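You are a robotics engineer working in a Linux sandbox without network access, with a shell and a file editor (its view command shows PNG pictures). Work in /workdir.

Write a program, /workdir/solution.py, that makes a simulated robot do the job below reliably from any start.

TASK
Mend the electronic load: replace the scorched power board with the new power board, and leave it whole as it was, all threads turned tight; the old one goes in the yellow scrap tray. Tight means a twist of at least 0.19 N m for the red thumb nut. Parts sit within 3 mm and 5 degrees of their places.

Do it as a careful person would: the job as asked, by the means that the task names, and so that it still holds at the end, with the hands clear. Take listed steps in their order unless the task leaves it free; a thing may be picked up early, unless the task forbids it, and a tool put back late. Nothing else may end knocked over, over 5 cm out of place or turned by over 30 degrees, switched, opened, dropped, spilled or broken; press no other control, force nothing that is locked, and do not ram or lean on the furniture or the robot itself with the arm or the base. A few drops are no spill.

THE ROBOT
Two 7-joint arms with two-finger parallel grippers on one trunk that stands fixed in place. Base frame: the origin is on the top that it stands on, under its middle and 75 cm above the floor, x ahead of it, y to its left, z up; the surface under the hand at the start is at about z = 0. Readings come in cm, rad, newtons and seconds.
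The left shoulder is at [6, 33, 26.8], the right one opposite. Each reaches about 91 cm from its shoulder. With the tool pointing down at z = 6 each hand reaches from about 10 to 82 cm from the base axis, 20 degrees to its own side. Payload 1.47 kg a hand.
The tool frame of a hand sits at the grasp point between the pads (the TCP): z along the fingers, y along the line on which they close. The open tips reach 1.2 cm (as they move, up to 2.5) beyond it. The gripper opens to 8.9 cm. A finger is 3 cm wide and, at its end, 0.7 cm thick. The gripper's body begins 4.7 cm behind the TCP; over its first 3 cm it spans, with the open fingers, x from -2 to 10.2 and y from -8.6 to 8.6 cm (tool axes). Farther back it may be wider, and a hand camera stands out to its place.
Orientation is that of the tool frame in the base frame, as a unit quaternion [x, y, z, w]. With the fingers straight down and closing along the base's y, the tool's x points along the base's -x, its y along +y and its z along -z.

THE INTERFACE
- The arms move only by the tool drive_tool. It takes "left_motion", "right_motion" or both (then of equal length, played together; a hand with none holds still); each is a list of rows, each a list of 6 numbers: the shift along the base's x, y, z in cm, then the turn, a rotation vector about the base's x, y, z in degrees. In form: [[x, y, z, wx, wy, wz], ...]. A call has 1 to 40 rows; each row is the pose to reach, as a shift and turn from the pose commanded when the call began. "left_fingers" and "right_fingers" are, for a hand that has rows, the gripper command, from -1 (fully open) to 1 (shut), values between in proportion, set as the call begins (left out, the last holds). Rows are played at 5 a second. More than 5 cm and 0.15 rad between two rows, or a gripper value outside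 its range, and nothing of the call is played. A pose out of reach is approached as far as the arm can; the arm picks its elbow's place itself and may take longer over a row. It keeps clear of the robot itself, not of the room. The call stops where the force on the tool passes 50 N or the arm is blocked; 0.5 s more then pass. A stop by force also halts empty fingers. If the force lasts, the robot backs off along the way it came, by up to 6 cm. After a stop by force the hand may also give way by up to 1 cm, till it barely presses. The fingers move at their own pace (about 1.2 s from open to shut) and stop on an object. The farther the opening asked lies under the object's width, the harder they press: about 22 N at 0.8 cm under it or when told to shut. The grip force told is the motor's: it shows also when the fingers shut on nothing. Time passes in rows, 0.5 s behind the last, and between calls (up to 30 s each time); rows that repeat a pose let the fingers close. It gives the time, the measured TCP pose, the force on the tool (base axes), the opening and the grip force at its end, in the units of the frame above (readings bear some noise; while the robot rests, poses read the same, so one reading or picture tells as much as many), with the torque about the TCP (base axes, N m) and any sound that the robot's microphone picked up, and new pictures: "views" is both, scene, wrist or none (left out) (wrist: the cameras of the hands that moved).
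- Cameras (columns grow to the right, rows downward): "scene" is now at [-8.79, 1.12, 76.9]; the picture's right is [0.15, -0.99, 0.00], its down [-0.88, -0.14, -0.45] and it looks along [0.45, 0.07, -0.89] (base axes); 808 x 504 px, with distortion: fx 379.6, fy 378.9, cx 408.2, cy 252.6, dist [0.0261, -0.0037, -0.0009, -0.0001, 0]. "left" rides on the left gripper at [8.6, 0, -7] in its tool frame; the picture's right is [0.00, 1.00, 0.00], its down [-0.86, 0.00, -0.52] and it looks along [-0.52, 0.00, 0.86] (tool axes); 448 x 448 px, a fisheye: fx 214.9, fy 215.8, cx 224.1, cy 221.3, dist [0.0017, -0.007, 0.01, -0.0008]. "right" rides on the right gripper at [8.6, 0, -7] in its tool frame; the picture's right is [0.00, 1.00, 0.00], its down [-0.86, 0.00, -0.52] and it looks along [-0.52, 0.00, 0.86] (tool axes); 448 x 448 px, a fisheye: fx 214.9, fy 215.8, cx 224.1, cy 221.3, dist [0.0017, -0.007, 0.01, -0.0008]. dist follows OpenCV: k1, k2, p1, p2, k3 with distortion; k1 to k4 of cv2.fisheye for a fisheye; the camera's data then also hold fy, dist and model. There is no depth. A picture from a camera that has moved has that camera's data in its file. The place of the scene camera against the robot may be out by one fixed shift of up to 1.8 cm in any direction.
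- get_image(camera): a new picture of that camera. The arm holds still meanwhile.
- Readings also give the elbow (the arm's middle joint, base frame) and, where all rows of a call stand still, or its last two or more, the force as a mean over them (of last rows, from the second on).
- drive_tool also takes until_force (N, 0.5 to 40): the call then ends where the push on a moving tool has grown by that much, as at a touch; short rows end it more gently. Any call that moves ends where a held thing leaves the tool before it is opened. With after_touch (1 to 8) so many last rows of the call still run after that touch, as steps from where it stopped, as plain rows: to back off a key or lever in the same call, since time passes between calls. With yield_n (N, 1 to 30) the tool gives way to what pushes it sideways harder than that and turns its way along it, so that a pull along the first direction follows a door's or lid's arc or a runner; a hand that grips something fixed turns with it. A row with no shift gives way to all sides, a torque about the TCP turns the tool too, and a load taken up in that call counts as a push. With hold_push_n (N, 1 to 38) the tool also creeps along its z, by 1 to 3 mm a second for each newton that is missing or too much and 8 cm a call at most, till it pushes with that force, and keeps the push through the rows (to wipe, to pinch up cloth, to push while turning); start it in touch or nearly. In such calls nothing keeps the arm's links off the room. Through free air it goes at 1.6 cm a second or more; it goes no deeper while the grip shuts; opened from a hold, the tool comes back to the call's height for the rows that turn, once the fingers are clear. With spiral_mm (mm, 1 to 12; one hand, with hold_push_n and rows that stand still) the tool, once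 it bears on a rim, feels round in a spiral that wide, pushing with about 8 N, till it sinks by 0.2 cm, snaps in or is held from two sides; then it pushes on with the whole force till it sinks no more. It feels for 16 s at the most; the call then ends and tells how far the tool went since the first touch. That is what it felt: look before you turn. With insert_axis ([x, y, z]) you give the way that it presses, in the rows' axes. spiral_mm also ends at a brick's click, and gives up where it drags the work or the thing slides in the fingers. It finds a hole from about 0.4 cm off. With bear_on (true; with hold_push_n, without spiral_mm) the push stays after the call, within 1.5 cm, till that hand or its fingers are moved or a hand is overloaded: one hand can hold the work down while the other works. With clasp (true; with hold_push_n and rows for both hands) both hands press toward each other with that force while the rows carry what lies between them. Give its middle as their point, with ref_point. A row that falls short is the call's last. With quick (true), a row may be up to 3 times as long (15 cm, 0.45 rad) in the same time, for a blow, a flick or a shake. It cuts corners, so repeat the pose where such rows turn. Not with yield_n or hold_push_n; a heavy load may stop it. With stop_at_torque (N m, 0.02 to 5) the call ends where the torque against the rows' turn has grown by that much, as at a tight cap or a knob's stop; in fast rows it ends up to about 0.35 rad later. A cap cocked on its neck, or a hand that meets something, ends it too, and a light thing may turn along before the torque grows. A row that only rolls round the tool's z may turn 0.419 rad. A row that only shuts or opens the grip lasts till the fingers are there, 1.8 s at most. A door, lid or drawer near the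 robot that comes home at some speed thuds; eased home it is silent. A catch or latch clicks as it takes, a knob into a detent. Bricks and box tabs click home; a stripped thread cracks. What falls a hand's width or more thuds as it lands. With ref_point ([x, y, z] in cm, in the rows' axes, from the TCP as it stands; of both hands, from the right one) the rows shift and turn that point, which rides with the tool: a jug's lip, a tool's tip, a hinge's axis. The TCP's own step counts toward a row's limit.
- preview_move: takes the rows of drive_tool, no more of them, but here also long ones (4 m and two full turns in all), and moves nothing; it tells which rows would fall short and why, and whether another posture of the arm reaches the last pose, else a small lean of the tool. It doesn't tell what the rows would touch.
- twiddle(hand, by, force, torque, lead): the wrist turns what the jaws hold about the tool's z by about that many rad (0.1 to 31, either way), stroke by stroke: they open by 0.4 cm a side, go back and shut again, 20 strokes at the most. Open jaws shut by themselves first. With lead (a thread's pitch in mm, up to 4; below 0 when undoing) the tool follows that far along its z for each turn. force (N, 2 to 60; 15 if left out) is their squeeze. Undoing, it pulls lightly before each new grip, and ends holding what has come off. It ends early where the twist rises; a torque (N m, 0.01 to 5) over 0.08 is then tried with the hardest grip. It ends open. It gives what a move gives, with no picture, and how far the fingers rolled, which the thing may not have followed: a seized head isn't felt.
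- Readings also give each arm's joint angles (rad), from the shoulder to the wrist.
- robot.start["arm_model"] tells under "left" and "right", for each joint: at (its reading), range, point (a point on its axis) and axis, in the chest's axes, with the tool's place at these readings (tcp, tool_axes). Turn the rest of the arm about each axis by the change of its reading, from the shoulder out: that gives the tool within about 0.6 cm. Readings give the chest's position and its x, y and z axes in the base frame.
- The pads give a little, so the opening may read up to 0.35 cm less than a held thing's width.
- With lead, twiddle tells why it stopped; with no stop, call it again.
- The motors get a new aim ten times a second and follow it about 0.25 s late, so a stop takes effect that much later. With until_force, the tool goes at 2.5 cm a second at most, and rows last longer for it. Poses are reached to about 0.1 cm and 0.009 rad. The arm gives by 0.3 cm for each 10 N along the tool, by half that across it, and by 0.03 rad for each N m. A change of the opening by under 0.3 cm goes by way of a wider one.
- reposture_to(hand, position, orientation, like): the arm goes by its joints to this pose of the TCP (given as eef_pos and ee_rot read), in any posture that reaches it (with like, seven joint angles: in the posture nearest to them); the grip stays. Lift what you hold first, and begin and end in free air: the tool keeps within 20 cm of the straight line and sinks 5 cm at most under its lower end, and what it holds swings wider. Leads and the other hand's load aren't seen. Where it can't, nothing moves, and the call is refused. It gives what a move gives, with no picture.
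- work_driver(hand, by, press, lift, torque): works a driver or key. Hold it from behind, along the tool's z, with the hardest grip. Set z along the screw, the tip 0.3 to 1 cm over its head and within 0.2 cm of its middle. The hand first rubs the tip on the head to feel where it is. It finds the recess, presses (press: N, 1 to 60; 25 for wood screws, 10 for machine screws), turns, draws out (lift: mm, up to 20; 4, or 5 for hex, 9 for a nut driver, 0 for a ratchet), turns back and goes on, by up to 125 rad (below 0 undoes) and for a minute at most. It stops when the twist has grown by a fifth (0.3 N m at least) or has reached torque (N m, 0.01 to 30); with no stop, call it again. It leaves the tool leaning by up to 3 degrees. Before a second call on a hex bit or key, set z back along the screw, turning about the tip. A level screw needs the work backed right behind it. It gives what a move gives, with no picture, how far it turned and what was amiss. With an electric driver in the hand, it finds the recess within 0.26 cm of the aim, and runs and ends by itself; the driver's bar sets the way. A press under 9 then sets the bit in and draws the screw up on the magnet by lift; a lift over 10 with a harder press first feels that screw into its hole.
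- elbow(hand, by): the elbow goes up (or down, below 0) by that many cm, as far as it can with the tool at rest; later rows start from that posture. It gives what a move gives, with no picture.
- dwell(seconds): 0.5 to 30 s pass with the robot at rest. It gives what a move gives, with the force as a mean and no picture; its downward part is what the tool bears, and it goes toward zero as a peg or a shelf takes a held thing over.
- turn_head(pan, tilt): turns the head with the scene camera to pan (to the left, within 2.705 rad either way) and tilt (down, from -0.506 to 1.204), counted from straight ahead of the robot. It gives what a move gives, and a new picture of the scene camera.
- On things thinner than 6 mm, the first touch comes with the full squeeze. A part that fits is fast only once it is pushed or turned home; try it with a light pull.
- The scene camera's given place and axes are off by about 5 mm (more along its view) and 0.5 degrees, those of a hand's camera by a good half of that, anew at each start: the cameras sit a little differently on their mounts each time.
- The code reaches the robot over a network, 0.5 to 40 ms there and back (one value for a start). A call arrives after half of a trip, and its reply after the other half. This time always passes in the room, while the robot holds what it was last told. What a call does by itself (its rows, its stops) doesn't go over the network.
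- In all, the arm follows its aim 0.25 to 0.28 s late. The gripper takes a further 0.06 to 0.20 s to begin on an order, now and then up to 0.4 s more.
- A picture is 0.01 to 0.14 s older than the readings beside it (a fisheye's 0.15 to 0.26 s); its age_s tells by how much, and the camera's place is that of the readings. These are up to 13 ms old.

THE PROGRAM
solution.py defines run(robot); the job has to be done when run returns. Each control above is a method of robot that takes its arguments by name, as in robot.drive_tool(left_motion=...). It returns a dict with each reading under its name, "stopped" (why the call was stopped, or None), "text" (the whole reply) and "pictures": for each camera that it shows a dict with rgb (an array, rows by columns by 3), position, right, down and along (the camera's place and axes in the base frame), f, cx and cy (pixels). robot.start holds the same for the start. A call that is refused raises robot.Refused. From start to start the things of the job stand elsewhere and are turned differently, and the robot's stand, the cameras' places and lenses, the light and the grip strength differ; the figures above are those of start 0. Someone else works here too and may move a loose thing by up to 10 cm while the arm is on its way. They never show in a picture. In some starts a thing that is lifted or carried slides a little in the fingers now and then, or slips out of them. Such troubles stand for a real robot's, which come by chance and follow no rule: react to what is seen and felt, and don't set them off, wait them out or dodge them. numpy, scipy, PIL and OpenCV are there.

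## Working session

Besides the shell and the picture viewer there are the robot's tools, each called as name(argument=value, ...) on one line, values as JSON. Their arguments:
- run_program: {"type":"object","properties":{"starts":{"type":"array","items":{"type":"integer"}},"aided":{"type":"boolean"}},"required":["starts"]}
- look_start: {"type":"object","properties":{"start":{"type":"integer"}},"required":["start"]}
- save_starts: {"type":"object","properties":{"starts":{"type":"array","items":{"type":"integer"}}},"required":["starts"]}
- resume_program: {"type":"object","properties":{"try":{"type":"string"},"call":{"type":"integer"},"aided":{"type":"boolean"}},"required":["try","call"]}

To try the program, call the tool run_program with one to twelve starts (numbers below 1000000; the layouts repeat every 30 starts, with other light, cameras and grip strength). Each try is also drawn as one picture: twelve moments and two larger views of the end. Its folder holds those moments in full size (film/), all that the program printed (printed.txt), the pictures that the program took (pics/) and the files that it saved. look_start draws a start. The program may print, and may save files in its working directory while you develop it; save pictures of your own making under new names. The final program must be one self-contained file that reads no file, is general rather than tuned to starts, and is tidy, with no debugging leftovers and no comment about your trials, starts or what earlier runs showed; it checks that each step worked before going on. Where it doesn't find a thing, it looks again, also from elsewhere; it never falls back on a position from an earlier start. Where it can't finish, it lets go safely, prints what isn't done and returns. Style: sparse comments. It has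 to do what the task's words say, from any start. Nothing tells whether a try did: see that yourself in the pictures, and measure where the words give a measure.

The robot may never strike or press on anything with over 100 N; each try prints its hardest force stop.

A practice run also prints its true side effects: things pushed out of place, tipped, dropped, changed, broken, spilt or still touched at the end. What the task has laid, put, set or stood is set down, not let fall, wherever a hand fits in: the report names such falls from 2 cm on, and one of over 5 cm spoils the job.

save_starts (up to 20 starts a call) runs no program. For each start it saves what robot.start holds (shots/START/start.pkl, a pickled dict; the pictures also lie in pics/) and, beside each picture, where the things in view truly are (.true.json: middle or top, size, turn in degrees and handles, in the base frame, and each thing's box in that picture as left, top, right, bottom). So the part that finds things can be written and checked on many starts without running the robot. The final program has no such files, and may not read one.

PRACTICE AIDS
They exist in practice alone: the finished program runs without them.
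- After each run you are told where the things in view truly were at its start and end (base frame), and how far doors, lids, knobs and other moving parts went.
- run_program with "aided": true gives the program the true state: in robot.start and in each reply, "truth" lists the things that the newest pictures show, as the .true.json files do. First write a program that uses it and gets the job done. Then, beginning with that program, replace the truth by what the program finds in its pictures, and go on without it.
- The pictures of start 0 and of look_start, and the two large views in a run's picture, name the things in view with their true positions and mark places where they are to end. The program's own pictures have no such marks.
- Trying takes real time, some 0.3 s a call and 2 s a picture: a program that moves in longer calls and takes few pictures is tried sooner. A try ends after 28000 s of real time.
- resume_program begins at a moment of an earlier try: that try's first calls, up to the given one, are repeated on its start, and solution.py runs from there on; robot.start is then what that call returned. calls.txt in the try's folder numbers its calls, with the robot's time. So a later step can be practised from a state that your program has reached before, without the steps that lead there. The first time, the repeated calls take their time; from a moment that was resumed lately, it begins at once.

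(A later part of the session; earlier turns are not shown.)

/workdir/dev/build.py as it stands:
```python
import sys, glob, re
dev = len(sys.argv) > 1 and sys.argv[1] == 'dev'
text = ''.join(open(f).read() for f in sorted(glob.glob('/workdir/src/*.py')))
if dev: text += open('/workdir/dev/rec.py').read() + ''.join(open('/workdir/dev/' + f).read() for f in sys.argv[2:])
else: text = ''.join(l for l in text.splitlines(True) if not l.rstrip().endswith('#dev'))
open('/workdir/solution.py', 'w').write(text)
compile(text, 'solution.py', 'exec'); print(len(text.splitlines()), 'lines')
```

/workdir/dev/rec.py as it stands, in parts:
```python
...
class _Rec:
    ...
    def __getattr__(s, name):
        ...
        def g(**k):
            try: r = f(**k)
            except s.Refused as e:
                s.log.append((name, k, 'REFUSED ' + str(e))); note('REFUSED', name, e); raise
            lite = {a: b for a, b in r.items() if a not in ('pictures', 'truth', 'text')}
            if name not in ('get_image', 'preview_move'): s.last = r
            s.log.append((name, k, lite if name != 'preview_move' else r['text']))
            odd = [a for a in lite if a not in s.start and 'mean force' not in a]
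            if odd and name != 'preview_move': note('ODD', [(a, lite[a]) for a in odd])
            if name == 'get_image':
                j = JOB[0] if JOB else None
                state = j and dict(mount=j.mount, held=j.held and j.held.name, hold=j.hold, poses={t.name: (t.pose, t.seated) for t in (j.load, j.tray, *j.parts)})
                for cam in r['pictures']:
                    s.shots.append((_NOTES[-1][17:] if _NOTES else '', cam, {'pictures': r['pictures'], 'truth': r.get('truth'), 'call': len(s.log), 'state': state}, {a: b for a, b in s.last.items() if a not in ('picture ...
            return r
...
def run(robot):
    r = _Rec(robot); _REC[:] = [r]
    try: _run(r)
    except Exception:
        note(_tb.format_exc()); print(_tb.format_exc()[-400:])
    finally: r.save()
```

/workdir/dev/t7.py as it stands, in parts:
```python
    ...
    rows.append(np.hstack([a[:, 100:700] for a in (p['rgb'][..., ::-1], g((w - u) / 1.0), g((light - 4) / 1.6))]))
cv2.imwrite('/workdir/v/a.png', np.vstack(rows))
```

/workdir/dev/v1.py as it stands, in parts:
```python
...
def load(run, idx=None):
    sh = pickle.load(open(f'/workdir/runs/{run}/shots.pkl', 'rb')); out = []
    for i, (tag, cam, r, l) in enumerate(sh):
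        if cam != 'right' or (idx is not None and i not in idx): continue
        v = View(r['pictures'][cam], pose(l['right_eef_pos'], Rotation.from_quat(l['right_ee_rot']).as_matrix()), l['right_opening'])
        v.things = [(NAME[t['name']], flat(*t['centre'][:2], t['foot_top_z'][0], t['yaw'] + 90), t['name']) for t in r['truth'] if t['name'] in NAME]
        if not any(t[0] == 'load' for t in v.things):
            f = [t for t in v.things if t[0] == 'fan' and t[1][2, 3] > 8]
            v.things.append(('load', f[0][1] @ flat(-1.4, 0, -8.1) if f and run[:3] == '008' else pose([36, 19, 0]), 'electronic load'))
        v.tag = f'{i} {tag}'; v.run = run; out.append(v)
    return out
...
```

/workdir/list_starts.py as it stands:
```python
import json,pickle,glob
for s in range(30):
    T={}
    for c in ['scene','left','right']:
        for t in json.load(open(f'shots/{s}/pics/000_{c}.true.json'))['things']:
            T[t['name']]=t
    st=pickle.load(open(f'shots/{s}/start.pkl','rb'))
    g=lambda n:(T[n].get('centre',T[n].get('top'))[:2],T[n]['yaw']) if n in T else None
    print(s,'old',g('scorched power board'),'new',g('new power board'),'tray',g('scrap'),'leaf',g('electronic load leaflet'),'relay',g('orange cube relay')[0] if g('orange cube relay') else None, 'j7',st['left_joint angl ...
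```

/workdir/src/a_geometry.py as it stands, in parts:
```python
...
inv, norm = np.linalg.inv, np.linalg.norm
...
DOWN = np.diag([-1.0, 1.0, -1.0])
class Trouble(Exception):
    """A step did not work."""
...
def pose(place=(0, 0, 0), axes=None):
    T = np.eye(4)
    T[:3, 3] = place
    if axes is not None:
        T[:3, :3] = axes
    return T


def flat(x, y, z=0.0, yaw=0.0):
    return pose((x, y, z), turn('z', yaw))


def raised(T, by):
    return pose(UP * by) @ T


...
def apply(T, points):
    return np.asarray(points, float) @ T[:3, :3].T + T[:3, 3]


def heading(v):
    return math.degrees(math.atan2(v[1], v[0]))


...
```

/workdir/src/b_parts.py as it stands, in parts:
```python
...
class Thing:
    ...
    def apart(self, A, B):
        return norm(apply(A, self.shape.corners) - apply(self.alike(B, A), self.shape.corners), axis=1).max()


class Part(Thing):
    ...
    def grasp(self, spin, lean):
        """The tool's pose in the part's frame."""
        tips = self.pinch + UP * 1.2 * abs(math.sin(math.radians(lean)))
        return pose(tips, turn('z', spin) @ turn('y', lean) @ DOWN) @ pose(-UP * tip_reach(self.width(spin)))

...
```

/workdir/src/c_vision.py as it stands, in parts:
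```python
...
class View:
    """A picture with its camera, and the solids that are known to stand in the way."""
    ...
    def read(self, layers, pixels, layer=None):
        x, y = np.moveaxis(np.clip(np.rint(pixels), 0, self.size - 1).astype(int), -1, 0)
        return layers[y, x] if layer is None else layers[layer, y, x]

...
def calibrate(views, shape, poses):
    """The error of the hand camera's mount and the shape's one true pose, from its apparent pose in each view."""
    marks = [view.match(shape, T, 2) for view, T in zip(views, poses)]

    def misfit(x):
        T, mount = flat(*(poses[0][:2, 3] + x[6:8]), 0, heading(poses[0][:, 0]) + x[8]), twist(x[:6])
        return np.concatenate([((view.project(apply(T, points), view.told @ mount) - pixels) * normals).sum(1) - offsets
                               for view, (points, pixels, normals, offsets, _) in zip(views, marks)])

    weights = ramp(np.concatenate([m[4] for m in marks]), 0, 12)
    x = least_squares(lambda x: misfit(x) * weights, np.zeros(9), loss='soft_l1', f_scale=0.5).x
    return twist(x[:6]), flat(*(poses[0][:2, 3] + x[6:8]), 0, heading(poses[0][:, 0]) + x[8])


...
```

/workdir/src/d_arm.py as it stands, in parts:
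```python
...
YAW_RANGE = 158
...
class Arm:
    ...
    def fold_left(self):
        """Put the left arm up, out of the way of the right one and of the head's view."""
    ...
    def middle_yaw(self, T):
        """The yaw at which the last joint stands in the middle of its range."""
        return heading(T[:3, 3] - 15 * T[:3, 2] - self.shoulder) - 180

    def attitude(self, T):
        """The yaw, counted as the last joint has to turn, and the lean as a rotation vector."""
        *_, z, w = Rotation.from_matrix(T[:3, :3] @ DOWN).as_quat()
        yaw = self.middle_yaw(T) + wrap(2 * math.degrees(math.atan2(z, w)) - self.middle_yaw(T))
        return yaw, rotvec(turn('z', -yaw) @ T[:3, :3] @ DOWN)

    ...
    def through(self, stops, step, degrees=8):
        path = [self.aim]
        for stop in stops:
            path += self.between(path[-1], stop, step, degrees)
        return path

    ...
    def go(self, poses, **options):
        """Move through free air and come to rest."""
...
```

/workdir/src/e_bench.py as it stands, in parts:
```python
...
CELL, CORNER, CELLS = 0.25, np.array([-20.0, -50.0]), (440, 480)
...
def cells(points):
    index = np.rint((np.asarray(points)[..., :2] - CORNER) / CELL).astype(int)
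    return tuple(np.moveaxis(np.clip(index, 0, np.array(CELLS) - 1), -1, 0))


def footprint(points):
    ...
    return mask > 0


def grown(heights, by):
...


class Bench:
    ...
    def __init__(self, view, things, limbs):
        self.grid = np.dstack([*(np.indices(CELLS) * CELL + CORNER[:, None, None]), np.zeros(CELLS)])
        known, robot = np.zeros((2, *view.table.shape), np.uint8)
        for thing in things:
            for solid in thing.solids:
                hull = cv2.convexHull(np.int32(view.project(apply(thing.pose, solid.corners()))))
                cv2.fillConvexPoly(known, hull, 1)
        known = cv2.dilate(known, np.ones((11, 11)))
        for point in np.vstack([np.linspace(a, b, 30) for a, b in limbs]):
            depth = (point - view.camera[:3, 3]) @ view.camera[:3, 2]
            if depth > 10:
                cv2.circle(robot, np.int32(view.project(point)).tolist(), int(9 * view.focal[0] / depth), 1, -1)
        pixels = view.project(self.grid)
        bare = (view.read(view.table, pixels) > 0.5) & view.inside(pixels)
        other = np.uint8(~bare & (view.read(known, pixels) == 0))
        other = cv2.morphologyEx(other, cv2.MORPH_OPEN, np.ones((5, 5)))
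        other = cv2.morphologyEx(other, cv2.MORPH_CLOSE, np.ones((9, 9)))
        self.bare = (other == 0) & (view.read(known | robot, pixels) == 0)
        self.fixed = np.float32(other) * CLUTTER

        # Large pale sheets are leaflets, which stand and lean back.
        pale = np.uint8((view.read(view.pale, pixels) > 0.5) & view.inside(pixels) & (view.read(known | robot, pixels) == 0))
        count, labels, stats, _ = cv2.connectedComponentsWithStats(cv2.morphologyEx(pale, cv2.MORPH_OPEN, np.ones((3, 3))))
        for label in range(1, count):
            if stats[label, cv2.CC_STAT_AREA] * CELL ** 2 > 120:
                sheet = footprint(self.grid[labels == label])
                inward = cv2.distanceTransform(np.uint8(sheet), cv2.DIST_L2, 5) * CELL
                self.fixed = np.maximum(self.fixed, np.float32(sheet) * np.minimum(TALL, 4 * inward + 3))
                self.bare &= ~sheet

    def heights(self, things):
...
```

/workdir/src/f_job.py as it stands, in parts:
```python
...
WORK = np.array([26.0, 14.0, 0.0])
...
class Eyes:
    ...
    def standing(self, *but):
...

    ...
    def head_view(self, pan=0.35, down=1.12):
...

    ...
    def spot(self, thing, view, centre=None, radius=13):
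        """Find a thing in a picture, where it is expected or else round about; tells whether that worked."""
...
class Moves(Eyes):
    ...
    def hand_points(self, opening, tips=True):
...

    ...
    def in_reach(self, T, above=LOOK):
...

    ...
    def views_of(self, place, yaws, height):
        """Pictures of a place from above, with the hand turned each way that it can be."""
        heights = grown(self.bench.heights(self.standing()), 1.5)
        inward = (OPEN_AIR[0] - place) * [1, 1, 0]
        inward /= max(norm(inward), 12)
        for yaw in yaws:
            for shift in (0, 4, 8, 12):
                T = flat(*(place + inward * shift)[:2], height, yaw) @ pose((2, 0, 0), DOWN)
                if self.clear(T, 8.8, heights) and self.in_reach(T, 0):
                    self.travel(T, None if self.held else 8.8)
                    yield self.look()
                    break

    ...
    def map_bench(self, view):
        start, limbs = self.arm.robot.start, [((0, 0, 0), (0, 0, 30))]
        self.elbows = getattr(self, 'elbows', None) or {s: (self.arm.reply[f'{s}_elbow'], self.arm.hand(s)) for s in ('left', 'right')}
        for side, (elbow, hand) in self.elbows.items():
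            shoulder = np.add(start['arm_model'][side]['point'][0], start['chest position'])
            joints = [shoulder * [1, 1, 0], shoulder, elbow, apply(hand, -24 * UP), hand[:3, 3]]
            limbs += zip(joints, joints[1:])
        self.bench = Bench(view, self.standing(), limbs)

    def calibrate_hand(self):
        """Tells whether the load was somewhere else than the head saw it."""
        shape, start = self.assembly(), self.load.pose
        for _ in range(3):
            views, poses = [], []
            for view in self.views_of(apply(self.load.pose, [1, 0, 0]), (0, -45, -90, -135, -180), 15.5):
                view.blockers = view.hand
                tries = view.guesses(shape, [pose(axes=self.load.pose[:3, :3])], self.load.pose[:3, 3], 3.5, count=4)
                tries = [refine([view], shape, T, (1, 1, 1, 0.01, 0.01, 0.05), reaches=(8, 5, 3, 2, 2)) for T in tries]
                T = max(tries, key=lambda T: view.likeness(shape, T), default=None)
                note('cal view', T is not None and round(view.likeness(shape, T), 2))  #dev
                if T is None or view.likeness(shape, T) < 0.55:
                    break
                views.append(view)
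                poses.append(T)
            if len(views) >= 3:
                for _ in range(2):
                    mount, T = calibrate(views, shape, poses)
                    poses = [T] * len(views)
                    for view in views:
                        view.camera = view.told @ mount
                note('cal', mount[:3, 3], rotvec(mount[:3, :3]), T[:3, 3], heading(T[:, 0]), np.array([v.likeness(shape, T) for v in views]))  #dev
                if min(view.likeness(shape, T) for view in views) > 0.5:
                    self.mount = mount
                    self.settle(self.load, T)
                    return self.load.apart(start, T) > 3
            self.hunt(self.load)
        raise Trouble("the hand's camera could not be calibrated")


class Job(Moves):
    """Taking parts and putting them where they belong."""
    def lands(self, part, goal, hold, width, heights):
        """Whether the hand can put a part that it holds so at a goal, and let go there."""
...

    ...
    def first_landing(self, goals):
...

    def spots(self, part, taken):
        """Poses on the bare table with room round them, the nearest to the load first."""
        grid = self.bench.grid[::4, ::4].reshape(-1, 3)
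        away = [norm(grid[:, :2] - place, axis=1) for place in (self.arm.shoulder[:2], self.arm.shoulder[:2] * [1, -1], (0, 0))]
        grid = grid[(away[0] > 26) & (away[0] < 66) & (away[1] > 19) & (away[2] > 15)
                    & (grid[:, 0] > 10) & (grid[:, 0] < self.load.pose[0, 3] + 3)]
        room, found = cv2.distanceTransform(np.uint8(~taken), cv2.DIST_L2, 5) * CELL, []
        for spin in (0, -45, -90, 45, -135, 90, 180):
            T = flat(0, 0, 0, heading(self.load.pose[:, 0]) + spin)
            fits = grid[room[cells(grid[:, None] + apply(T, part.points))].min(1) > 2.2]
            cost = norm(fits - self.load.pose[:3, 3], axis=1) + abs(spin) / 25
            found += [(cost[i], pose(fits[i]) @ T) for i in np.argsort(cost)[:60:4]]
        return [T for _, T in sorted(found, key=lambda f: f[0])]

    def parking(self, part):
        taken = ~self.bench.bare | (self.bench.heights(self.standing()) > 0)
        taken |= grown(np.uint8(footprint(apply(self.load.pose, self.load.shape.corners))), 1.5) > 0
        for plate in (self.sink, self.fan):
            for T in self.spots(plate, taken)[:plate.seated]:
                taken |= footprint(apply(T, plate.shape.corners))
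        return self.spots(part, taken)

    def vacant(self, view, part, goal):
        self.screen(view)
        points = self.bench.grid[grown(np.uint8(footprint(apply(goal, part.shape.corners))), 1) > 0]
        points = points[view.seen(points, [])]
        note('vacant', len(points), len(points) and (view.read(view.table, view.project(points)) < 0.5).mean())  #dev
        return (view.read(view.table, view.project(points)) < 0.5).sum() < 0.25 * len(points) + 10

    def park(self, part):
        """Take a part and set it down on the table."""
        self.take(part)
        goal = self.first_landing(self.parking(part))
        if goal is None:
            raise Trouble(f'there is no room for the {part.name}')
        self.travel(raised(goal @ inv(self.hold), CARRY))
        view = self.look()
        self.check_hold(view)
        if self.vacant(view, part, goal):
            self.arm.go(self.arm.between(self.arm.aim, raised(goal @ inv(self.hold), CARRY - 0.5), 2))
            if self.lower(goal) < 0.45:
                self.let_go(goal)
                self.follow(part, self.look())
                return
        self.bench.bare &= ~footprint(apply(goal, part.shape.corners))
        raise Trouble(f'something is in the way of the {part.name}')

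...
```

run_program(starts=[30], aided=true)

```text
start 30: the program ran to its end; ended at 354 s after 228 calls; force stops 0; side effects: ld fan is still touched; picture: runs/011_start30/film.png
truly, at the start (base frame, cm): new power board middle [15.1, 5.9, 0.9], turned 93.0 degrees; heat sink middle [37.4, 19.0, 6.5], turned -90.0 degrees; cooling fan middle [37.4, 19.0, 9.0], turned -90.0 degrees; white spacer middle [37.4, 13.4, 6.9], turned -90.0 degrees; red thumb nut middle [37.4, 24.6, 9.4], turned -90.0 degrees; red thumb nut middle [37.4, 13.4, 9.4], turned -90.0 degrees; scorched power board middle [36.0, 19.0, 5.5], turned -90.0 degrees; scrap top [43.0, 4.0, 0.4], turned -90.0 degrees; orange cube relay middle [40.5, -8.9, 2.9], turned -90.0 degrees; round buzzer middle [45.5, -8.9, 1.9], turned -90.0 degrees; yellow scrap tray middle [43.0, 4.0, 1.4], turned -90.0 degrees; red driver module middle [35.5, -8.9, 2.1], turned -90.0 degrees; purple driver module middle [45.5, -14.1, 2.1], turned -90.0 degrees; electronic load leaflet middle [62.6, 16.8, 13.3], turned -85.0 degrees; three-way terminal middle [40.5, -14.1, 2.1], turned -90.0 degrees; blue cube relay middle [30.5, -8.9, 2.9], turned -90.0 degrees
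truly, at the end (base frame, cm): new power board middle [15.1, 5.9, 0.9], turned 93.0 degrees; heat sink middle [37.3, 19.0, 6.5], turned -90.0 degrees; cooling fan middle [37.3, 18.8, 29.1], turned -94.0 degrees; white spacer middle [37.3, 24.7, 6.9], turned -89.0 degrees; white spacer middle [37.3, 13.4, 6.9], turned -90.0 degrees; red thumb nut middle [24.0, 11.1, 1.0], turned -102.0 degrees; red thumb nut middle [30.3, 6.0, 1.0], turned -93.0 degrees; scorched power board middle [35.9, 19.0, 5.5], turned -90.0 degrees; scrap top [43.0, 4.0, 0.4], turned -90.0 degrees; electronic load middle [35.9, 19.0, 4.6], turned -90.0 degrees; electronic load leaflet middle [62.6, 16.8, 13.3], turned -85.0 degrees; yellow scrap tray middle [43.0, 4.0, 1.4], turned -90.0 degrees; orange cube relay middle [40.5, -8.9, 2.9], turned -90.0 degrees; blue cube relay middle [30.5, -8.9, 2.9], turned -90.0 degrees; red driver module middle [35.5, -8.9, 2.1], turned -90.0 degrees; round buzzer middle [45.5, -8.9, 1.9], turned -90.0 degrees
fan: there is no room for the fan
fan: there is no room for the fan
fan: there is no room for the fan
fan: there is no room for the fan
fan: there is no room for the fan
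fan: there is no room for the fan
Stopped: gave up on the fan. Not done: take off the fan, take off the left spacer, take off the right spacer, take off the heat sink, put the scorched board in the tray, fit the new board, fit the heat sink, fit the left spacer, fit the right spacer, fit the fan, screw on the left nut, screw on the right nut.
The hand could not withdraw: there is no room for the fan.
```

```bash
cd /workdir && grep -v " go \[" runs/011_start30/notes.txt | cut -c1-200 | head -60; grep " go \[" runs/011_start30/notes.txt | head -12 | cut -c1-150
cat > dev/replay.py <<'EOF'
"""usage: exec; job, robot = replay(run, upto) replays recorded replies until call number upto"""
import pickle, glob, sys, time
JOB = []
VERBOSE = [False]
def note(*a):
    if VERBOSE[0]: print(*a)
for f in sorted(glob.glob('/workdir/src/*.py')): exec(compile(open(f).read(), f, 'exec'))
np.set_printoptions(precision=2, suppress=True, linewidth=200)
class Stop(BaseException): pass
class Fake:
    class Refused(Exception): pass
    def __init__(s, run, upto):
        s.start, s.log = pickle.load(open(f'/workdir/runs/{run}/log.pkl', 'rb')); s.i = 0; s.upto = upto
        s.shots = {x[2]['call']: x for x in pickle.load(open(f'/workdir/runs/{run}/shots.pkl', 'rb'))}
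    def __getattr__(s, name):
        def g(**k):
            if s.i >= min(s.upto, len(s.log)): raise Stop
            n, kk, r = s.log[s.i]; s.i += 1
            if n != name: print('DIVERGED', s.i, n, name); raise Stop
            if isinstance(r, str) and r.startswith('REFUSED'): raise s.Refused(r)
            if name == 'preview_move': return {'text': r}
            if name == 'get_image': return {'pictures': s.shots[s.i][2]['pictures']}
            return r
        return g
def replay(name, upto):
    robot = Fake(name, upto)
    try: run(robot)
    except Stop: pass
    return JOB[-1], robot
def showmap(job, name='a.png', extra=()):
    h = job.bench.heights(job.standing())
    im = cv2.applyColorMap(np.uint8(np.sqrt(h / 30) * 255), cv2.COLORMAP_JET); im[job.bench.bare & (h == 0)] = 255
    for pts in extra: im[cells(pts)] = (0, 0, 255)
    im = cv2.resize(np.ascontiguousarray(im[::-1, ::-1]), None, fx=2, fy=2, interpolation=cv2.INTER_NEAREST); cv2.imwrite('/workdir/v/' + name, im); return im
EOF
```

```text
   1   -1    3.5 ODD [("right joints allow a turn about the tool's z of", [6.283, -1.745])]
   2   -1    5.4 ODD [("left joints allow a turn about the tool's z of", [6.283, -1.396])]
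   3   -1   11.4 ODD [("left joints allow a turn about the tool's z of", [6.283, -0.873])]
   6   -1   14.5 ODD [('taken', '')]
   6    0   14.5 spot load [0.74 0.65 0.49 0.74 0.39 0.66] [36.81 18.44 -0.  ] -0.0 False
   6    0   14.5 spot scrap tray [0.65 0.65 0.86 0.86 0.65 0.43] [43.81  3.46  0.  ] 179.8 False
   6    0   14.5 spot new board [0.82 0.29 0.26 0.25 0.38 0.  ] [15.88  5.46 -0.  ] -176.8 False
   8    0   14.5 travel 0 20 top 37.0
   9    0   28.0 ODD [("right joints allow a turn about the tool's z of", [5.585, -1.222])]
  10    0   28.0 ODD [('taken', '')]
  10    1   28.0 cal view 0.92
  12    1   28.0 travel 0 7 top 15.5
  13    1   31.0 ODD [("right joints allow a turn about the tool's z of", [4.887, -1.92])]
  14    1   31.0 ODD [('taken', '')]
  14    2   31.0 cal view 0.89
  16    2   31.0 travel 0 7 top 15.5
  17    2   34.1 ODD [("right joints allow a turn about the tool's z of", [3.84, -2.967])]
  18    2   34.1 ODD [('taken', '')]
  18    3   34.1 cal view 0.89
  20    3   34.1 travel 0 7 top 15.5
  21    3   37.1 ODD [("right joints allow a turn about the tool's z of", [3.316, -3.491])]
  22    3   37.1 ODD [('taken', '')]
  22    4   37.1 cal view 0.9
  24    4   37.1 travel 0 7 top 15.5
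  25    4   40.2 ODD [("right joints allow a turn about the tool's z of", [2.443, -4.538])]
  26    4   40.2 ODD [('taken', '')]
  26    5   40.2 cal view 0.84
  26    5   40.2 cal [0.7  0.57 0.34] [-0.22 -2.17  3.42] [36.   19.07  0.  ] -3.9197273425693635 [0.88 0.84 0.88 0.88 0.84]
  26    5   40.2 STEP take off the left nut
  27    5   40.2 arc left nut [   0.   -132.99   35.01]
  27    5   40.2 grasp left nut -133 0
  28    5   40.2 travel 0 7 top 15.5
  29    5   45.0 ODD [("right joints allow a turn about the tool's z of", [2.967, -3.665])]
  30    5   45.0 ODD [('taken', '')]
  30    6   45.0 spot load [0.65 0.67 0.46 0.67 0.26 0.46 0.28] [35.5  19.19 -0.  ] -4.0 0.53
  31    6   50.0 ODD [("right joints allow a turn about the tool's z of", [2.967, -3.665])]
  32    6   52.0 ODD [("right joints allow a turn about the tool's z of", [2.967, -3.665])]
  33    6   53.3 ODD [("right joints allow a turn about the tool's z of", [2.967, -3.665])]
  33    6   53.3 have left nut [-0.01 -0.15 -0.04]
  34    6   55.5 ODD [("right joints allow a turn about the tool's z of", [5.934, -0.698])]
  35    6   56.6 ODD [("right joints allow a turn about the tool's z of", [5.934, -0.698]), ('stopped in row 3 (right hand)', "the force on the tool changed by as much as was asked; the commanded pose
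  36    6   57.8 ODD [("right joints allow a turn about the tool's z of", [5.934, -0.698])]
  37    6   60.2 ODD [("right joints allow a turn about the tool's z of", [2.967, -3.665])]
  38    6   61.4 ODD [("right joints allow a turn about the tool's z of", [2.967, -3.665])]
  39    6   62.5 ODD [("right joints allow a turn about the tool's z of", [2.967, -3.665])]
  39    6   62.5 have left nut [-0.01 -0.16 -0.01]
  40    6   64.7 ODD [("right joints allow a turn about the tool's z of", [5.934, -0.698])]
  41    6   66.2 ODD [("right joints allow a turn about the tool's z of", [5.934, -0.698]), ('stopped in row 5 (right hand)', "the force on the tool changed by as much as was asked; the commanded pose
  42    6   67.3 ODD [("right joints allow a turn about the tool's z of", [5.934, -0.698])]
  43    6   69.6 ODD [("right joints allow a turn about the tool's z of", [2.967, -3.665])]
  44    6   70.7 ODD [("right joints allow a turn about the tool's z of", [2.967, -3.665])]
  45    6   72.0 ODD [("right joints allow a turn about the tool's z of", [2.967, -3.665])]
  45    6   72.0 have left nut [ 0.09 -0.15  0.02]
  46    6   74.2 ODD [("right joints allow a turn about the tool's z of", [5.934, -0.698])]
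  47    6   75.4 ODD [("right joints allow a turn about the tool's z of", [5.934, -0.698]), ('stopped in row 3 (right hand)', "the force on the tool changed by as much as was asked; the commanded pose
  48    6   76.3 ODD [("right joints allow a turn about the tool's z of", [5.934, -0.698])]
  49    6   78.5 ODD [("right joints allow a turn about the tool's z of", [2.967, -3.665])]
  50    6   79.6 ODD [("right joints allow a turn about the tool's z of", [2.967, -3.665])]
  51    6   80.9 ODD [("right joints allow a turn about the tool's z of", [2.967, -3.665])]
  51    6   80.9 have left nut [-0.13 -0.15 -0.02]
   1   -1    3.5 go [ 34. -22.  37.] 0 err [0.7 1.9 0.3] [ 0.    0.   -0.11] None
   9    0   28.0 go [39.81 18.44 15.5 ] 0 err [-1.98 -1.02  0.3 ] [0. 0. 0.] None
  13    1   31.0 go [39.22 17.03 15.5 ] -45 err [-1.12  0.03 -0.4 ] [ 0.11 -0.04  0.08] None
  17    2   34.1 go [37.81 16.44 15.5 ] -90 err [ 0.22 -1.32 -0.5 ] [0.16 0.   0.08] None
  21    3   37.1 go [36.39 17.03 15.5 ] -135 err [-0.14 -0.97  0.2 ] [0.21 0.09 0.03] None
  25    4   40.2 go [35.81 18.44 15.5 ] -180 err [0.72 1.78 0.  ] [-0.11  0.11 -0.  ] None
  29    5   45.0 go [37.78 24.57 14.7 ] -137 err [-0.02  0.55 -0.06] [0.06 0.15 0.09] None
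  31    6   50.0 go [37.29 24.68 14.2 ] -137 err [-0.36 -0.48  0.14] [0.06 0.15 0.16] None
  38    6   61.4 go [37.29 24.68 11.75] -137 err [ 0.34 -0.78 -0.44] [ 0.02  0.26 -0.06] None
  44    6   70.7 go [37.29 24.68 11.81] -137 err [-0.86 -0.58  0.08] [-0.4   0.09 -0.1 ] None
  50    6   79.6 go [37.29 24.68 11.87] -137 err [ 0.44  0.92 -0.31] [0.11 0.04 0.05] None
  56    6   89.9 go [37.29 24.68 11.93] -137 err [-0.16  0.72 -0.39] [ 0.11  0.04 -0.1 ] None
```

```bash
cd /workdir && sed -i "s/if a not in s.start and 'mean force' not in a\]/if a not in s.start and not any(w in a for w in ('mean force', 'joints allow', 'taken', 'stopped in'))]/" dev/rec.py && grep -v " go \[\|ODD\|have left\|have right" runs/011_start30/notes.txt | cut -c1-200 | sed -n 24,70p; cat > dev/x.py <<'EOF'
exec(open('/workdir/dev/replay.py').read())
job, robot = replay('011_start30', 205)
print(job.held.name, job.hold, job.width)
sp = job.parking(job.fan); print(len(sp))
h = grown(job.bench.heights(job.standing()), .25)
for T in sp[:12]:
    U = T @ inv(job.hold); P = apply(U, job.hand_points(6.6)); s = h[cells(P)] - P[:, 2]
    print(T[:3, 3], heading(T[:, 0]), s.max(), job.hand_points(6.6)[s.argmax()])
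showmap(job, extra=[apply(T, job.fan.points) for T in sp[:1]])
EOF
python3 dev/x.py
```

```text
 114    7  182.0 lower left nut True -0.01 [-0.26  0.63]
 118    8  186.6 spot left nut [1.01] [23.97 10.92 -0.  ] -3.1 0.08
 118    8  186.6 STEP take off the right nut
 119    8  186.6 arc right nut [   0.   -137.28   30.72]
 119    8  186.6 grasp right nut -137 0
 120    8  186.6 travel 0 25 top 14.7
 122    9  192.8 spot load [0.86] [36.17 19.12 -0.  ] -3.2 0.79
 123    9  192.8 arc right nut [   0.   -138.76   29.24]
 123    9  192.8 grasp right nut -139 0
 124    9  192.8 travel 0 2 top 14.7
 126   10  194.5 spot load [0.83] [36.2  19.16 -0.  ] -3.3 0.07
 203   10  313.9 free 9.158332471666279
 206   10  315.2 travel 0 14 top 14.0
 208   11  319.5 hold right nut [0.18 0.41] [ 0.45 -0.   -0.24] [-0.    1.84  0.  ]
 208   11  319.5 vacant 270 0.022222222222222223
 210   11  324.0 lower right nut True 0.3 [-0.7   0.53]
 214   12  328.0 spot right nut [1.02] [30.19  5.86 -0.  ] -3.8 0.24
 214   12  328.0 STEP take off the fan
 215   12  328.0 grasp fan 0 0
 216   12  328.0 travel 0 12 top 14.0
 218   13  331.5 spot load [0.85] [36.11 18.89 -0.  ] -3.8 0.34
 221   13  336.6 have fan [-0.03 -0.17  0.11]
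 222   13  338.3 TROUBLE fan there is no room for the fan
 223   13  340.9 TROUBLE fan there is no room for the fan
 224   13  343.5 TROUBLE fan there is no room for the fan
 225   13  346.3 TROUBLE fan there is no room for the fan
 226   13  348.9 TROUBLE fan there is no room for the fan
 227   13  351.6 TROUBLE fan there is no room for the fan
right nut [[-1.    0.    0.   -0.08]
 [ 0.    1.    0.    0.  ]
 [ 0.    0.   -1.    3.28]
 [ 0.    0.    0.    1.  ]] 2.55
0
```

```bash
cd /workdir && cat > dev/x.py <<'EOF'
exec(open('/workdir/dev/replay.py').read())
job, robot = replay('011_start30', 222)
taken = ~job.bench.bare | (job.bench.heights(job.standing()) > 0)
taken |= grown(np.uint8(footprint(apply(job.load.pose, job.load.shape.corners))), 1.5) > 0
sp = job.spots(job.sink, taken); print(len(sp), [(T[:2, 3], round(heading(T[:, 0]))) for T in sp[:4]])
showmap(job, extra=[apply(T, job.fan.points) for T in sp[:1]])
EOF
python3 dev/x.py
```

```text
fan: there is no room for the fan
6 [(array([24., 22.]), -4), (array([24., 25.]), -4), (array([24., 22.]), 176), (array([19., 19.]), -94)]
```

View /workdir/v/a.png

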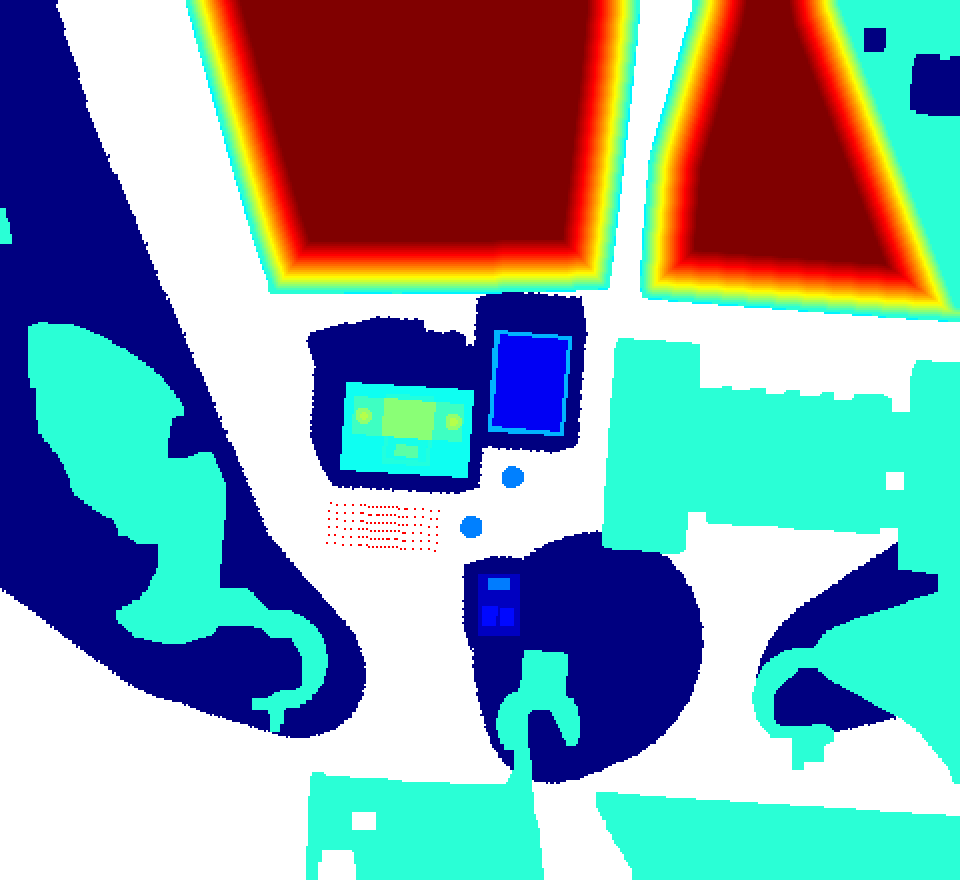

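```bash
cd /workdir && python3 - <<'EOF'
e = open('src/e_bench.py').read()
e = e.replace("        known = cv2.dilate(known, np.ones((11, 11)))\n", "        known = cv2.dilate(known, np.ones((9, 9)))\n")
e = e.replace("self.bare = (other == 0) & (view.read(known | robot, pixels) == 0)", "self.bare = (other == 0) & (view.read(known, pixels) == 0)")
open('src/e_bench.py', 'w').write(e)
f = open('src/f_job.py').read()
f = f.replace("start, limbs = self.arm.robot.start, [((0, 0, 0), (0, 0, 30))]", "start, limbs = self.arm.robot.start, []")
f = f.replace("& (away[1] > 19) & (away[2] > 15)", "& (away[1] > 20) & (away[2] > 15)")
f = f.replace(".min(1) > 2.2]", ".min(1) > (1.5 if part.period == 180 else 2.2)]")
f = f.replace("""        taken |= grown(np.uint8(footprint(apply(self.load.pose, self.load.shape.corners))), 1.5) > 0
""", """        taken |= grown(np.uint8(footprint(apply(self.load.pose, self.load.shape.corners))), 1) > 0
""")
f = f.replace("""        for yaw in yaws:
            for shift in (0, 4, 8, 12):
                T = flat(*(place + inward * shift)[:2], height, yaw) @ pose((2, 0, 0), DOWN)
""", """        for count, yaw in enumerate(yaws):
            for shift in (0, 4, 8, 12):
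                T = flat(*(place + inward * shift)[:2], height, yaw) @ pose((2, 4.5 * (-1) ** count, 0), DOWN)
""")
f = f.replace("(0, -45, -90, -135, -180), 15.5)", "(10, -10, -60, -100, -140, -180), 15.5)")
open('src/f_job.py', 'w').write(f)
c = open('src/c_vision.py').read()
c = c.replace("""    x = least_squares(lambda x: misfit(x) * weights, np.zeros(9), loss='soft_l1', f_scale=0.5).x
""", """    usual = np.repeat([0.5, 0.006], 3)
    x = least_squares(lambda x: np.r_[misfit(x) * weights, x[:6] / usual], np.zeros(9), loss='soft_l1', f_scale=0.5).x
""")
open('src/c_vision.py', 'w').write(c)
EOF
cat > dev/x.py <<'EOF'
exec(open('/workdir/dev/replay.py').read())
ims = []
for run_ in sorted(glob.glob('/workdir/runs/010*')) + ['/workdir/runs/008_start' + n for n in '173 207 103 255 303 344'.split()]:
    sh = pickle.load(open(run_ + '/shots.pkl', 'rb')); l = sh[0][3]
    start = pickle.load(open('/workdir/shots/0/start.pkl', 'rb'))
    class R: pass
    r = R(); r.start = start; job = Job(r); job.arm.reply = l
    v = View(sh[0][2]['pictures']['scene']); v.hand = []
    for t in (job.load, job.tray, job.new): job.spot(t, v, WORK, 34)
    job.map_bench(v); t0 = time.time(); o = ''
    for p in (*job.nuts, job.fan, *job.spacers, job.sink):
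        p.seated = False; job.held = p; sp = job.parking(p); job.held = None
        p.pose = sp[0]; o += ' %s %d' % (sp[0][:2, 3].round(), len(sp))
    print(run_[-8:], o, round(time.time() - t0, 1))
    ims.append(cv2.resize(showmap(job)[280:800, 160:800], None, fx=0.7, fy=0.7))
cv2.imwrite('/workdir/v/a.png', np.vstack([np.hstack(ims[i:i + 4]) for i in (0, 4, 8)]))
EOF
python3 dev/x.py
```

```text
_start12  [31.  6.] 105 [26.  8.] 105 [18. 16.] 84 [26. 29.] 105 [27.  3.] 105 [25. 19.] 49 2.3Traceback (most recent call last):
  File "/workdir/dev/x.py", line 13, in <module>
    p.pose = sp[0]; o += ' %s %d' % (sp[0][:2, 3].round(), len(sp))
             ~~^^^
IndexError: list index out of range
```

View /workdir/v/a.png

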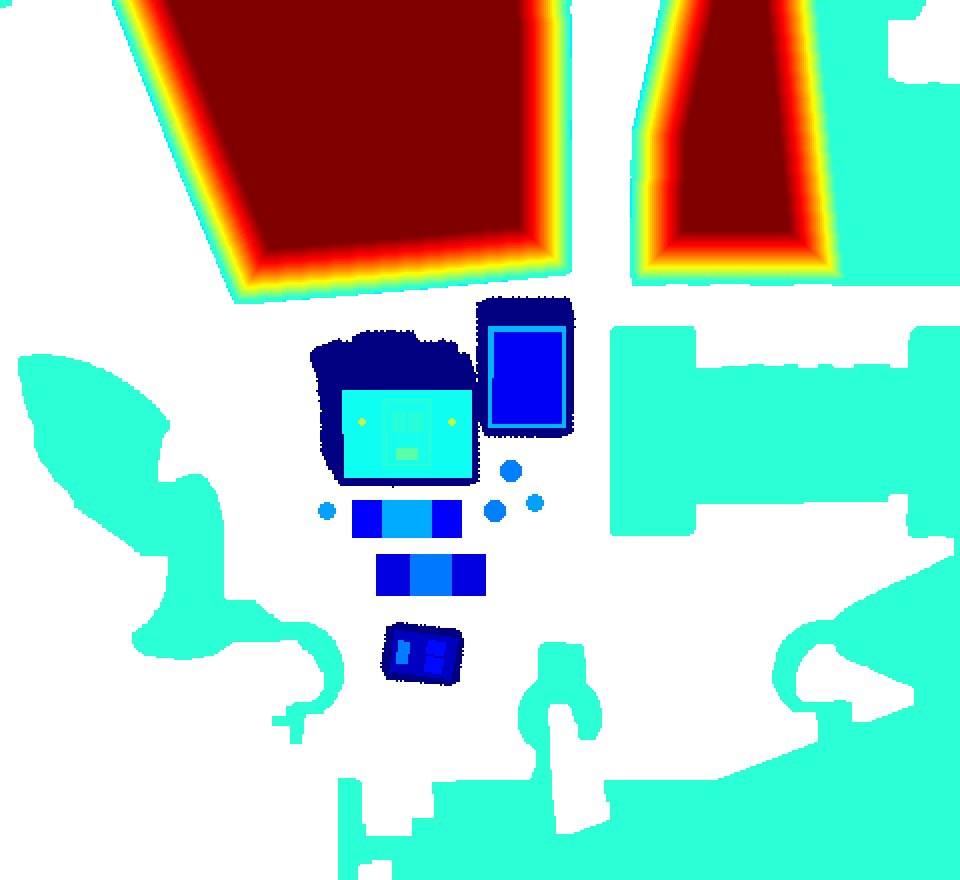

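```bash
cd /workdir && python3 - <<'EOF'
f = open('src/f_job.py').read()
old = f[f.index("    def spots(self, part, taken):"):f.index("    def vacant(")]
new = '''    def spots(self, part, taken):
        """Poses on the bare table with room round them; first those near the load and away from the robot."""
        grid = self.bench.grid[::6, ::6].reshape(-1, 3)
        right, left, mast = (norm(grid[:, :2] - self.arm.shoulder[:2] * side, axis=1) for side in (1, [1, -1], 0))
        ease = np.min([right - 18, 69 - right, left - 17, mast - 12, grid[:, 0] - 4, self.load.pose[0, 3] + 8 - grid[:, 0]], 0)
        cost = norm(grid - self.load.pose[:3, 3], axis=1) + 3 * np.maximum(5 - ease, 0)
        grid, cost = grid[ease > 0], cost[ease > 0]
        room, found = cv2.distanceTransform(np.uint8(~taken), cv2.DIST_L2, 5) * CELL, []
        for spin in (0, -45, -90, 45, -135, 90, -180):
            T = flat(0, 0, 0, heading(self.load.pose[:, 0]) + spin)
            fits = room[cells(grid[:, None] + apply(T, part.points))].min(1) > (1.5 if part.period == 180 else 2.2)
            found += [(cost[i] + abs(spin) / 25, pose(grid[i]) @ T) for i in np.flatnonzero(fits)]
        return [T for _, T in sorted(found, key=lambda f: f[0])]

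    def arrange(self, parts, taken, heights):
        """A spot for each of the parts, or None."""
        if not parts:
            return {}
        part, tried = parts[0], []
        hold, width = (self.hold, self.width) if part is self.held else (inv(part.grasp(0, 0)), part.width(0))
        for T in self.spots(part, taken):
            if len(tried) < 15 and all(part.apart(T, U) > 4 for U in tried) and self.lands(part, T, hold, width, heights):
                rest = self.arrange(parts[1:], taken | footprint(apply(T, part.shape.corners)), heights)
                if rest is not None:
                    return {part: T, **rest}
                tried.append(T)
        return None

    def parking(self, part):
        """A spot for the held part that leaves room for the two plates."""
        heights = self.bench.heights(self.standing())
        taken = ~self.bench.bare | (heights > 0)
        taken |= grown(np.uint8(footprint(apply(self.load.pose, self.load.shape.corners))), 1) > 0
        plates = [p for p in (self.sink, self.fan) if p.seated and self.old.seated or p is part]
        for parts in (plates + [part] * (part not in plates), [part]):
            spots = self.arrange(parts, taken, grown(heights, 0.25))
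            if spots:
                return spots[part]
        raise Trouble(f'there is no room for the {part.name}')

'''
f = f.replace(old, new)
f = f.replace('''        goal = self.first_landing(self.parking(part))
        if goal is None:
            raise Trouble(f'there is no room for the {part.name}')
''', '''        goal = self.parking(part)
''')
open('src/f_job.py', 'w').write(f)
x = open('dev/x.py').read()
x = x.replace("p.pose = sp[0]; o += ' %s %d' % (sp[0][:2, 3].round(), len(sp))", "p.pose = sp; o += ' %s %d' % (sp[:2, 3].round(), heading(sp[:, 0]))")
x = x.replace("job.held = p; sp", "job.held = p; job.hold = inv(p.grasp(0, 0)); job.width = p.width(0); sp")
x = x.replace("job.map_bench(v);", "job.map_bench(v); job.in_reach = lambda T, above=3: abs(job.arm.attitude(T)[0] - job.arm.middle_yaw(T)) < YAW_RANGE;")
open('dev/x.py', 'w').write(x)
EOF
python3 dev/x.py
```

```text
_start12  [31.  6.] 0 [25.  8.] 0 [18. 13.] 0 [26.  4.] 0 [31.  1.] 0 [25. 19.] 0 1.5
start137  [20.  6.] 0 [18.  1.] 0 [  8. -12.] 0 [22. -2.] -89 [ 8. 10.] 0 [14. 12.] 0 1.1
start226  [13. 12.] 0 [19. -2.] 0 [20.  4.] -89 [18. 19.] 0 [19. -6.] 0 [24. 26.] 0 1.6
start298  [20.  6.] 0 [18.  1.] 0 [  7. -12.] 0 [22. -2.] -89 [ 8. 14.] 0 [14. 12.] 0 1.1
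_start67  [31.  8.] 0 [25.  8.] 0 [ 13. -11.] 0 [20. 20.] 0 [36.  8.] 0 [31. 14.] -90 1.3
0_start8  [28.  6.] 0 [22.  6.] 0 [16. 13.] 0 [28.  1.] 0 [24.  1.] 0 [24. 16.] 0 1.7Traceback (most recent call last):
  File "/workdir/dev/x.py", line 12, in <module>
    p.seated = False; job.held = p; job.hold = inv(p.grasp(0, 0)); job.width = p.width(0); sp = job.parking(p); job.held = None
                                                                                                ~~~~~~~~~~~^^^
  File "/workdir/src/f_job.py", line 423, in parking
    raise Trouble(f'there is no room for the {part.name}')
Trouble: there is no room for the heat sink
```

View /workdir/v/a.png

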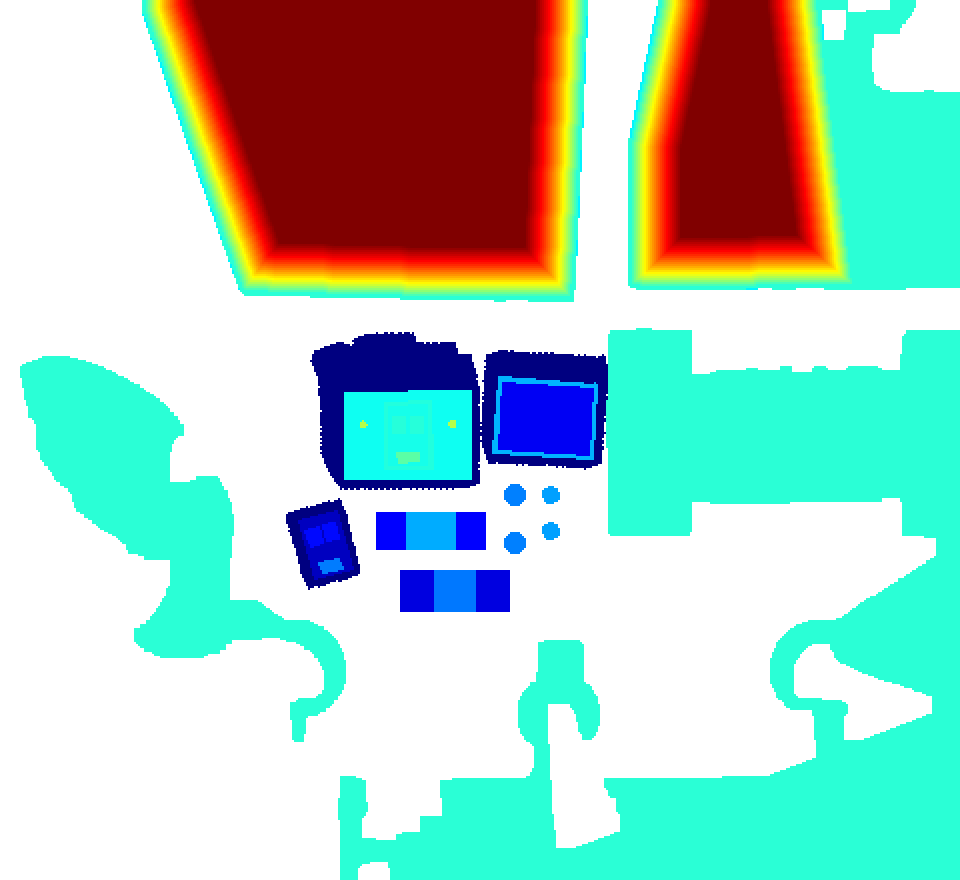

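```bash
cd /workdir && cat > dev/x_reach.py <<'EOF'

def _run(robot):
    job = Job(robot); JOB.append(job); arm = job.arm
    arm.go(arm.through([raised(arm.aim, max(0, 37 - arm.aim[2, 3])), pose((34, -22, 37), DOWN)], 3)[1:])
    arm.fold_left(); job.head_view()
    if abs(robot.start['right_eef_pos'][0] - 46.03) > 0.1: return
    arm.go(arm.through([pose((27, 2, 22), DOWN)], 3)[1:])
    out = {}
    for yaw in (0, -45, -90, -135, -180):
        for x in range(3, 40, 3):
            for y in range(-24, 43, 3):
                if x > 18 and -24 <= y < 24: continue
                out[yaw, x, y] = job.in_reach(flat(x, y, 3.2, yaw) @ pose(axes=DOWN))
    _pk.dump(out, open('reach.pkl', 'wb'))
EOF
python3 dev/build.py dev x_reach.py; python3 list_starts.py 2>/dev/null | cut -c1-150 | head -32
```

```text
1490 lines
0 old ([36.0, 19.0], -90.0) new ([15.1, 5.9], 93.0) tray ([43.0, 4.0], -90.0) leaf ([62.6, 16.9], -85.0) relay [40.5, -8.9] j7 2.843 -2.522
1 old ([36.0, 19.0], -90.0) new ([20.8, 24.5], 56.0) tray ([43.0, 4.0], -90.0) leaf ([63.6, 15.1], -84.0) relay [40.5, -8.9] j7 2.744 -2.381
2 old ([36.0, 19.0], -90.0) new ([20.6, 12.1], 164.0) tray ([43.0, 4.0], -90.0) leaf None relay [40.5, -8.9] j7 2.649 -2.41
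3 old ([36.0, 19.0], -90.0) new ([30.1, 0.7], 139.0) tray ([22.9, 16.3], -169.0) leaf None relay [40.5, -8.9] j7 2.672 -2.293
4 old ([36.0, 19.0], -90.0) new ([23.9, 27.0], -78.0) tray ([36.2, 0.0], 95.0) leaf ([60.3, 18.3], -105.0) relay [40.5, -8.9] j7 2.566 -2.389
5 old ([36.0, 19.0], -90.0) new ([19.3, 23.8], 121.0) tray ([43.0, 4.0], -90.0) leaf None relay [40.5, -8.9] j7 2.615 -2.431
6 old ([36.0, 19.0], -90.0) new ([16.3, 8.9], -55.0) tray ([43.0, 4.0], -90.0) leaf ([61.4, 15.5], -88.0) relay [40.5, -8.9] j7 2.618 -2.44
7 old ([31.0, 29.0], -90.0) new ([18.3, 29.5], 71.0) tray ([12.7, 11.0], -94.0) leaf None relay [35.5, 1.1] j7 2.567 -2.431
8 old ([36.0, 19.0], -90.0) new ([22.1, 29.4], -75.0) tray ([38.2, 1.5], 176.0) leaf None relay [40.5, -8.9] j7 2.583 -2.286
9 old ([36.0, 19.0], -90.0) new ([25.1, 5.0], 69.0) tray ([43.0, 4.0], -90.0) leaf None relay [40.5, -8.9] j7 2.681 -2.478
10 old ([36.0, 19.0], -90.0) new ([25.2, 3.0], 129.0) tray ([43.0, 4.0], -90.0) leaf ([61.8, 20.4], -90.0) relay [40.5, -8.9] j7 2.773 -2.416
11 old ([36.0, 19.0], -90.0) new ([17.8, 20.8], -137.0) tray ([43.0, 4.0], -90.0) leaf None relay [40.5, -8.9] j7 2.721 -2.297
12 old ([36.0, 19.0], -90.0) new ([8.3, 16.9], 174.0) tray ([43.0, 4.0], -90.0) leaf ([63.1, 20.3], -84.0) relay [40.5, -8.9] j7 2.674 -2.388
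13 old ([36.0, 19.0], -90.0) new ([16.2, 7.5], -10.0) tray ([43.0, 4.0], -90.0) leaf ([66.2, 24.7], -91.0) relay [40.5, -8.9] j7 2.705 -2.417
14 old ([36.0, 19.0], -90.0) new ([33.9, 3.8], -106.0) tray ([21.9, 14.3], 89.0) leaf None relay [40.5, -8.9] j7 2.634 -2.508
15 old ([31.0, 29.0], -90.0) new ([9.0, 17.2], 150.0) tray ([38.0, 14.0], -90.0) leaf None relay [35.5, 1.1] j7 2.697 -2.295
16 old ([36.0, 24.0], -90.0) new ([22.4, 12.9], 106.0) tray ([37.1, 5.8], 100.0) leaf None relay [40.5, -3.9] j7 2.498 -2.26
17 old ([26.0, 19.0], -90.0) new ([3.3, 17.0], -131.0) tray ([33.0, 4.0], -90.0) leaf ([57.8, 16.2], -91.0) relay [30.5, -8.9] j7 2.574 -2.239
18 old ([36.0, 19.0], -90.0) new ([8.4, 10.4], -85.0) tray ([43.0, 4.0], -90.0) leaf None relay [40.5, -8.9] j7 2.681 -2.299
19 old ([36.0, 19.0], -90.0) new ([22.3, 9.0], -144.0) tray ([43.0, 4.0], -90.0) leaf None relay [40.5, -8.9] j7 2.717 -2.436
20 old ([31.0, 24.0], -90.0) new ([17.3, 9.2], -81.0) tray ([38.0, 9.0], -90.0) leaf ([61.3, 21.2], -94.0) relay [35.5, -3.9] j7 2.623 -2.417
21 old ([36.0, 19.0], -90.0) new ([17.8, 20.9], 16.0) tray ([43.0, 4.0], -90.0) leaf None relay [40.5, -8.9] j7 2.648 -2.452
22 old ([31.0, 19.0], -90.0) new ([18.0, 9.3], -14.0) tray ([38.0, 4.0], -90.0) leaf ([60.7, 17.9], -92.0) relay [35.5, -8.9] j7 2.655 -2.403
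23 old ([26.0, 19.0], -90.0) new ([3.6, 12.1], 6.0) tray ([24.0, 3.0], -94.0) leaf ([45.3, 17.3], -94.0) relay [30.5, -8.9] j7 2.398 -2.405
24 old ([36.0, 19.0], -90.0) new ([21.7, 12.7], -176.0) tray ([43.0, 4.0], -90.0) leaf None relay [40.5, -8.9] j7 2.433 -2.454
25 old ([36.0, 19.0], -90.0) new ([22.3, 4.2], -81.0) tray ([43.0, 4.0], -90.0) leaf None relay [40.5, -8.9] j7 2.691 -2.464
26 old ([36.0, 19.0], -90.0) new ([17.9, 5.6], 119.0) tray ([43.0, 4.0], -90.0) leaf ([61.3, 13.9], -88.0) relay [40.5, -8.9] j7 2.724 -2.529
27 old ([36.0, 19.0], -90.0) new ([33.8, 1.6], -94.0) tray ([22.0, 13.8], 164.0) leaf ([53.5, 19.1], -90.0) relay [40.5, -8.9] j7 2.745 -2.402
28 old ([26.0, 19.0], -90.0) new ([1.1, 12.2], 51.0) tray ([33.0, 4.0], -90.0) leaf ([53.2, 15.1], -98.0) relay [30.5, -8.9] j7 2.604 -2.293
29 old ([36.0, 19.0], -90.0) new ([23.0, 13.6], 119.0) tray ([43.0, 4.0], -90.0) leaf None relay [40.5, -8.9] j7 2.765 -2.438
```

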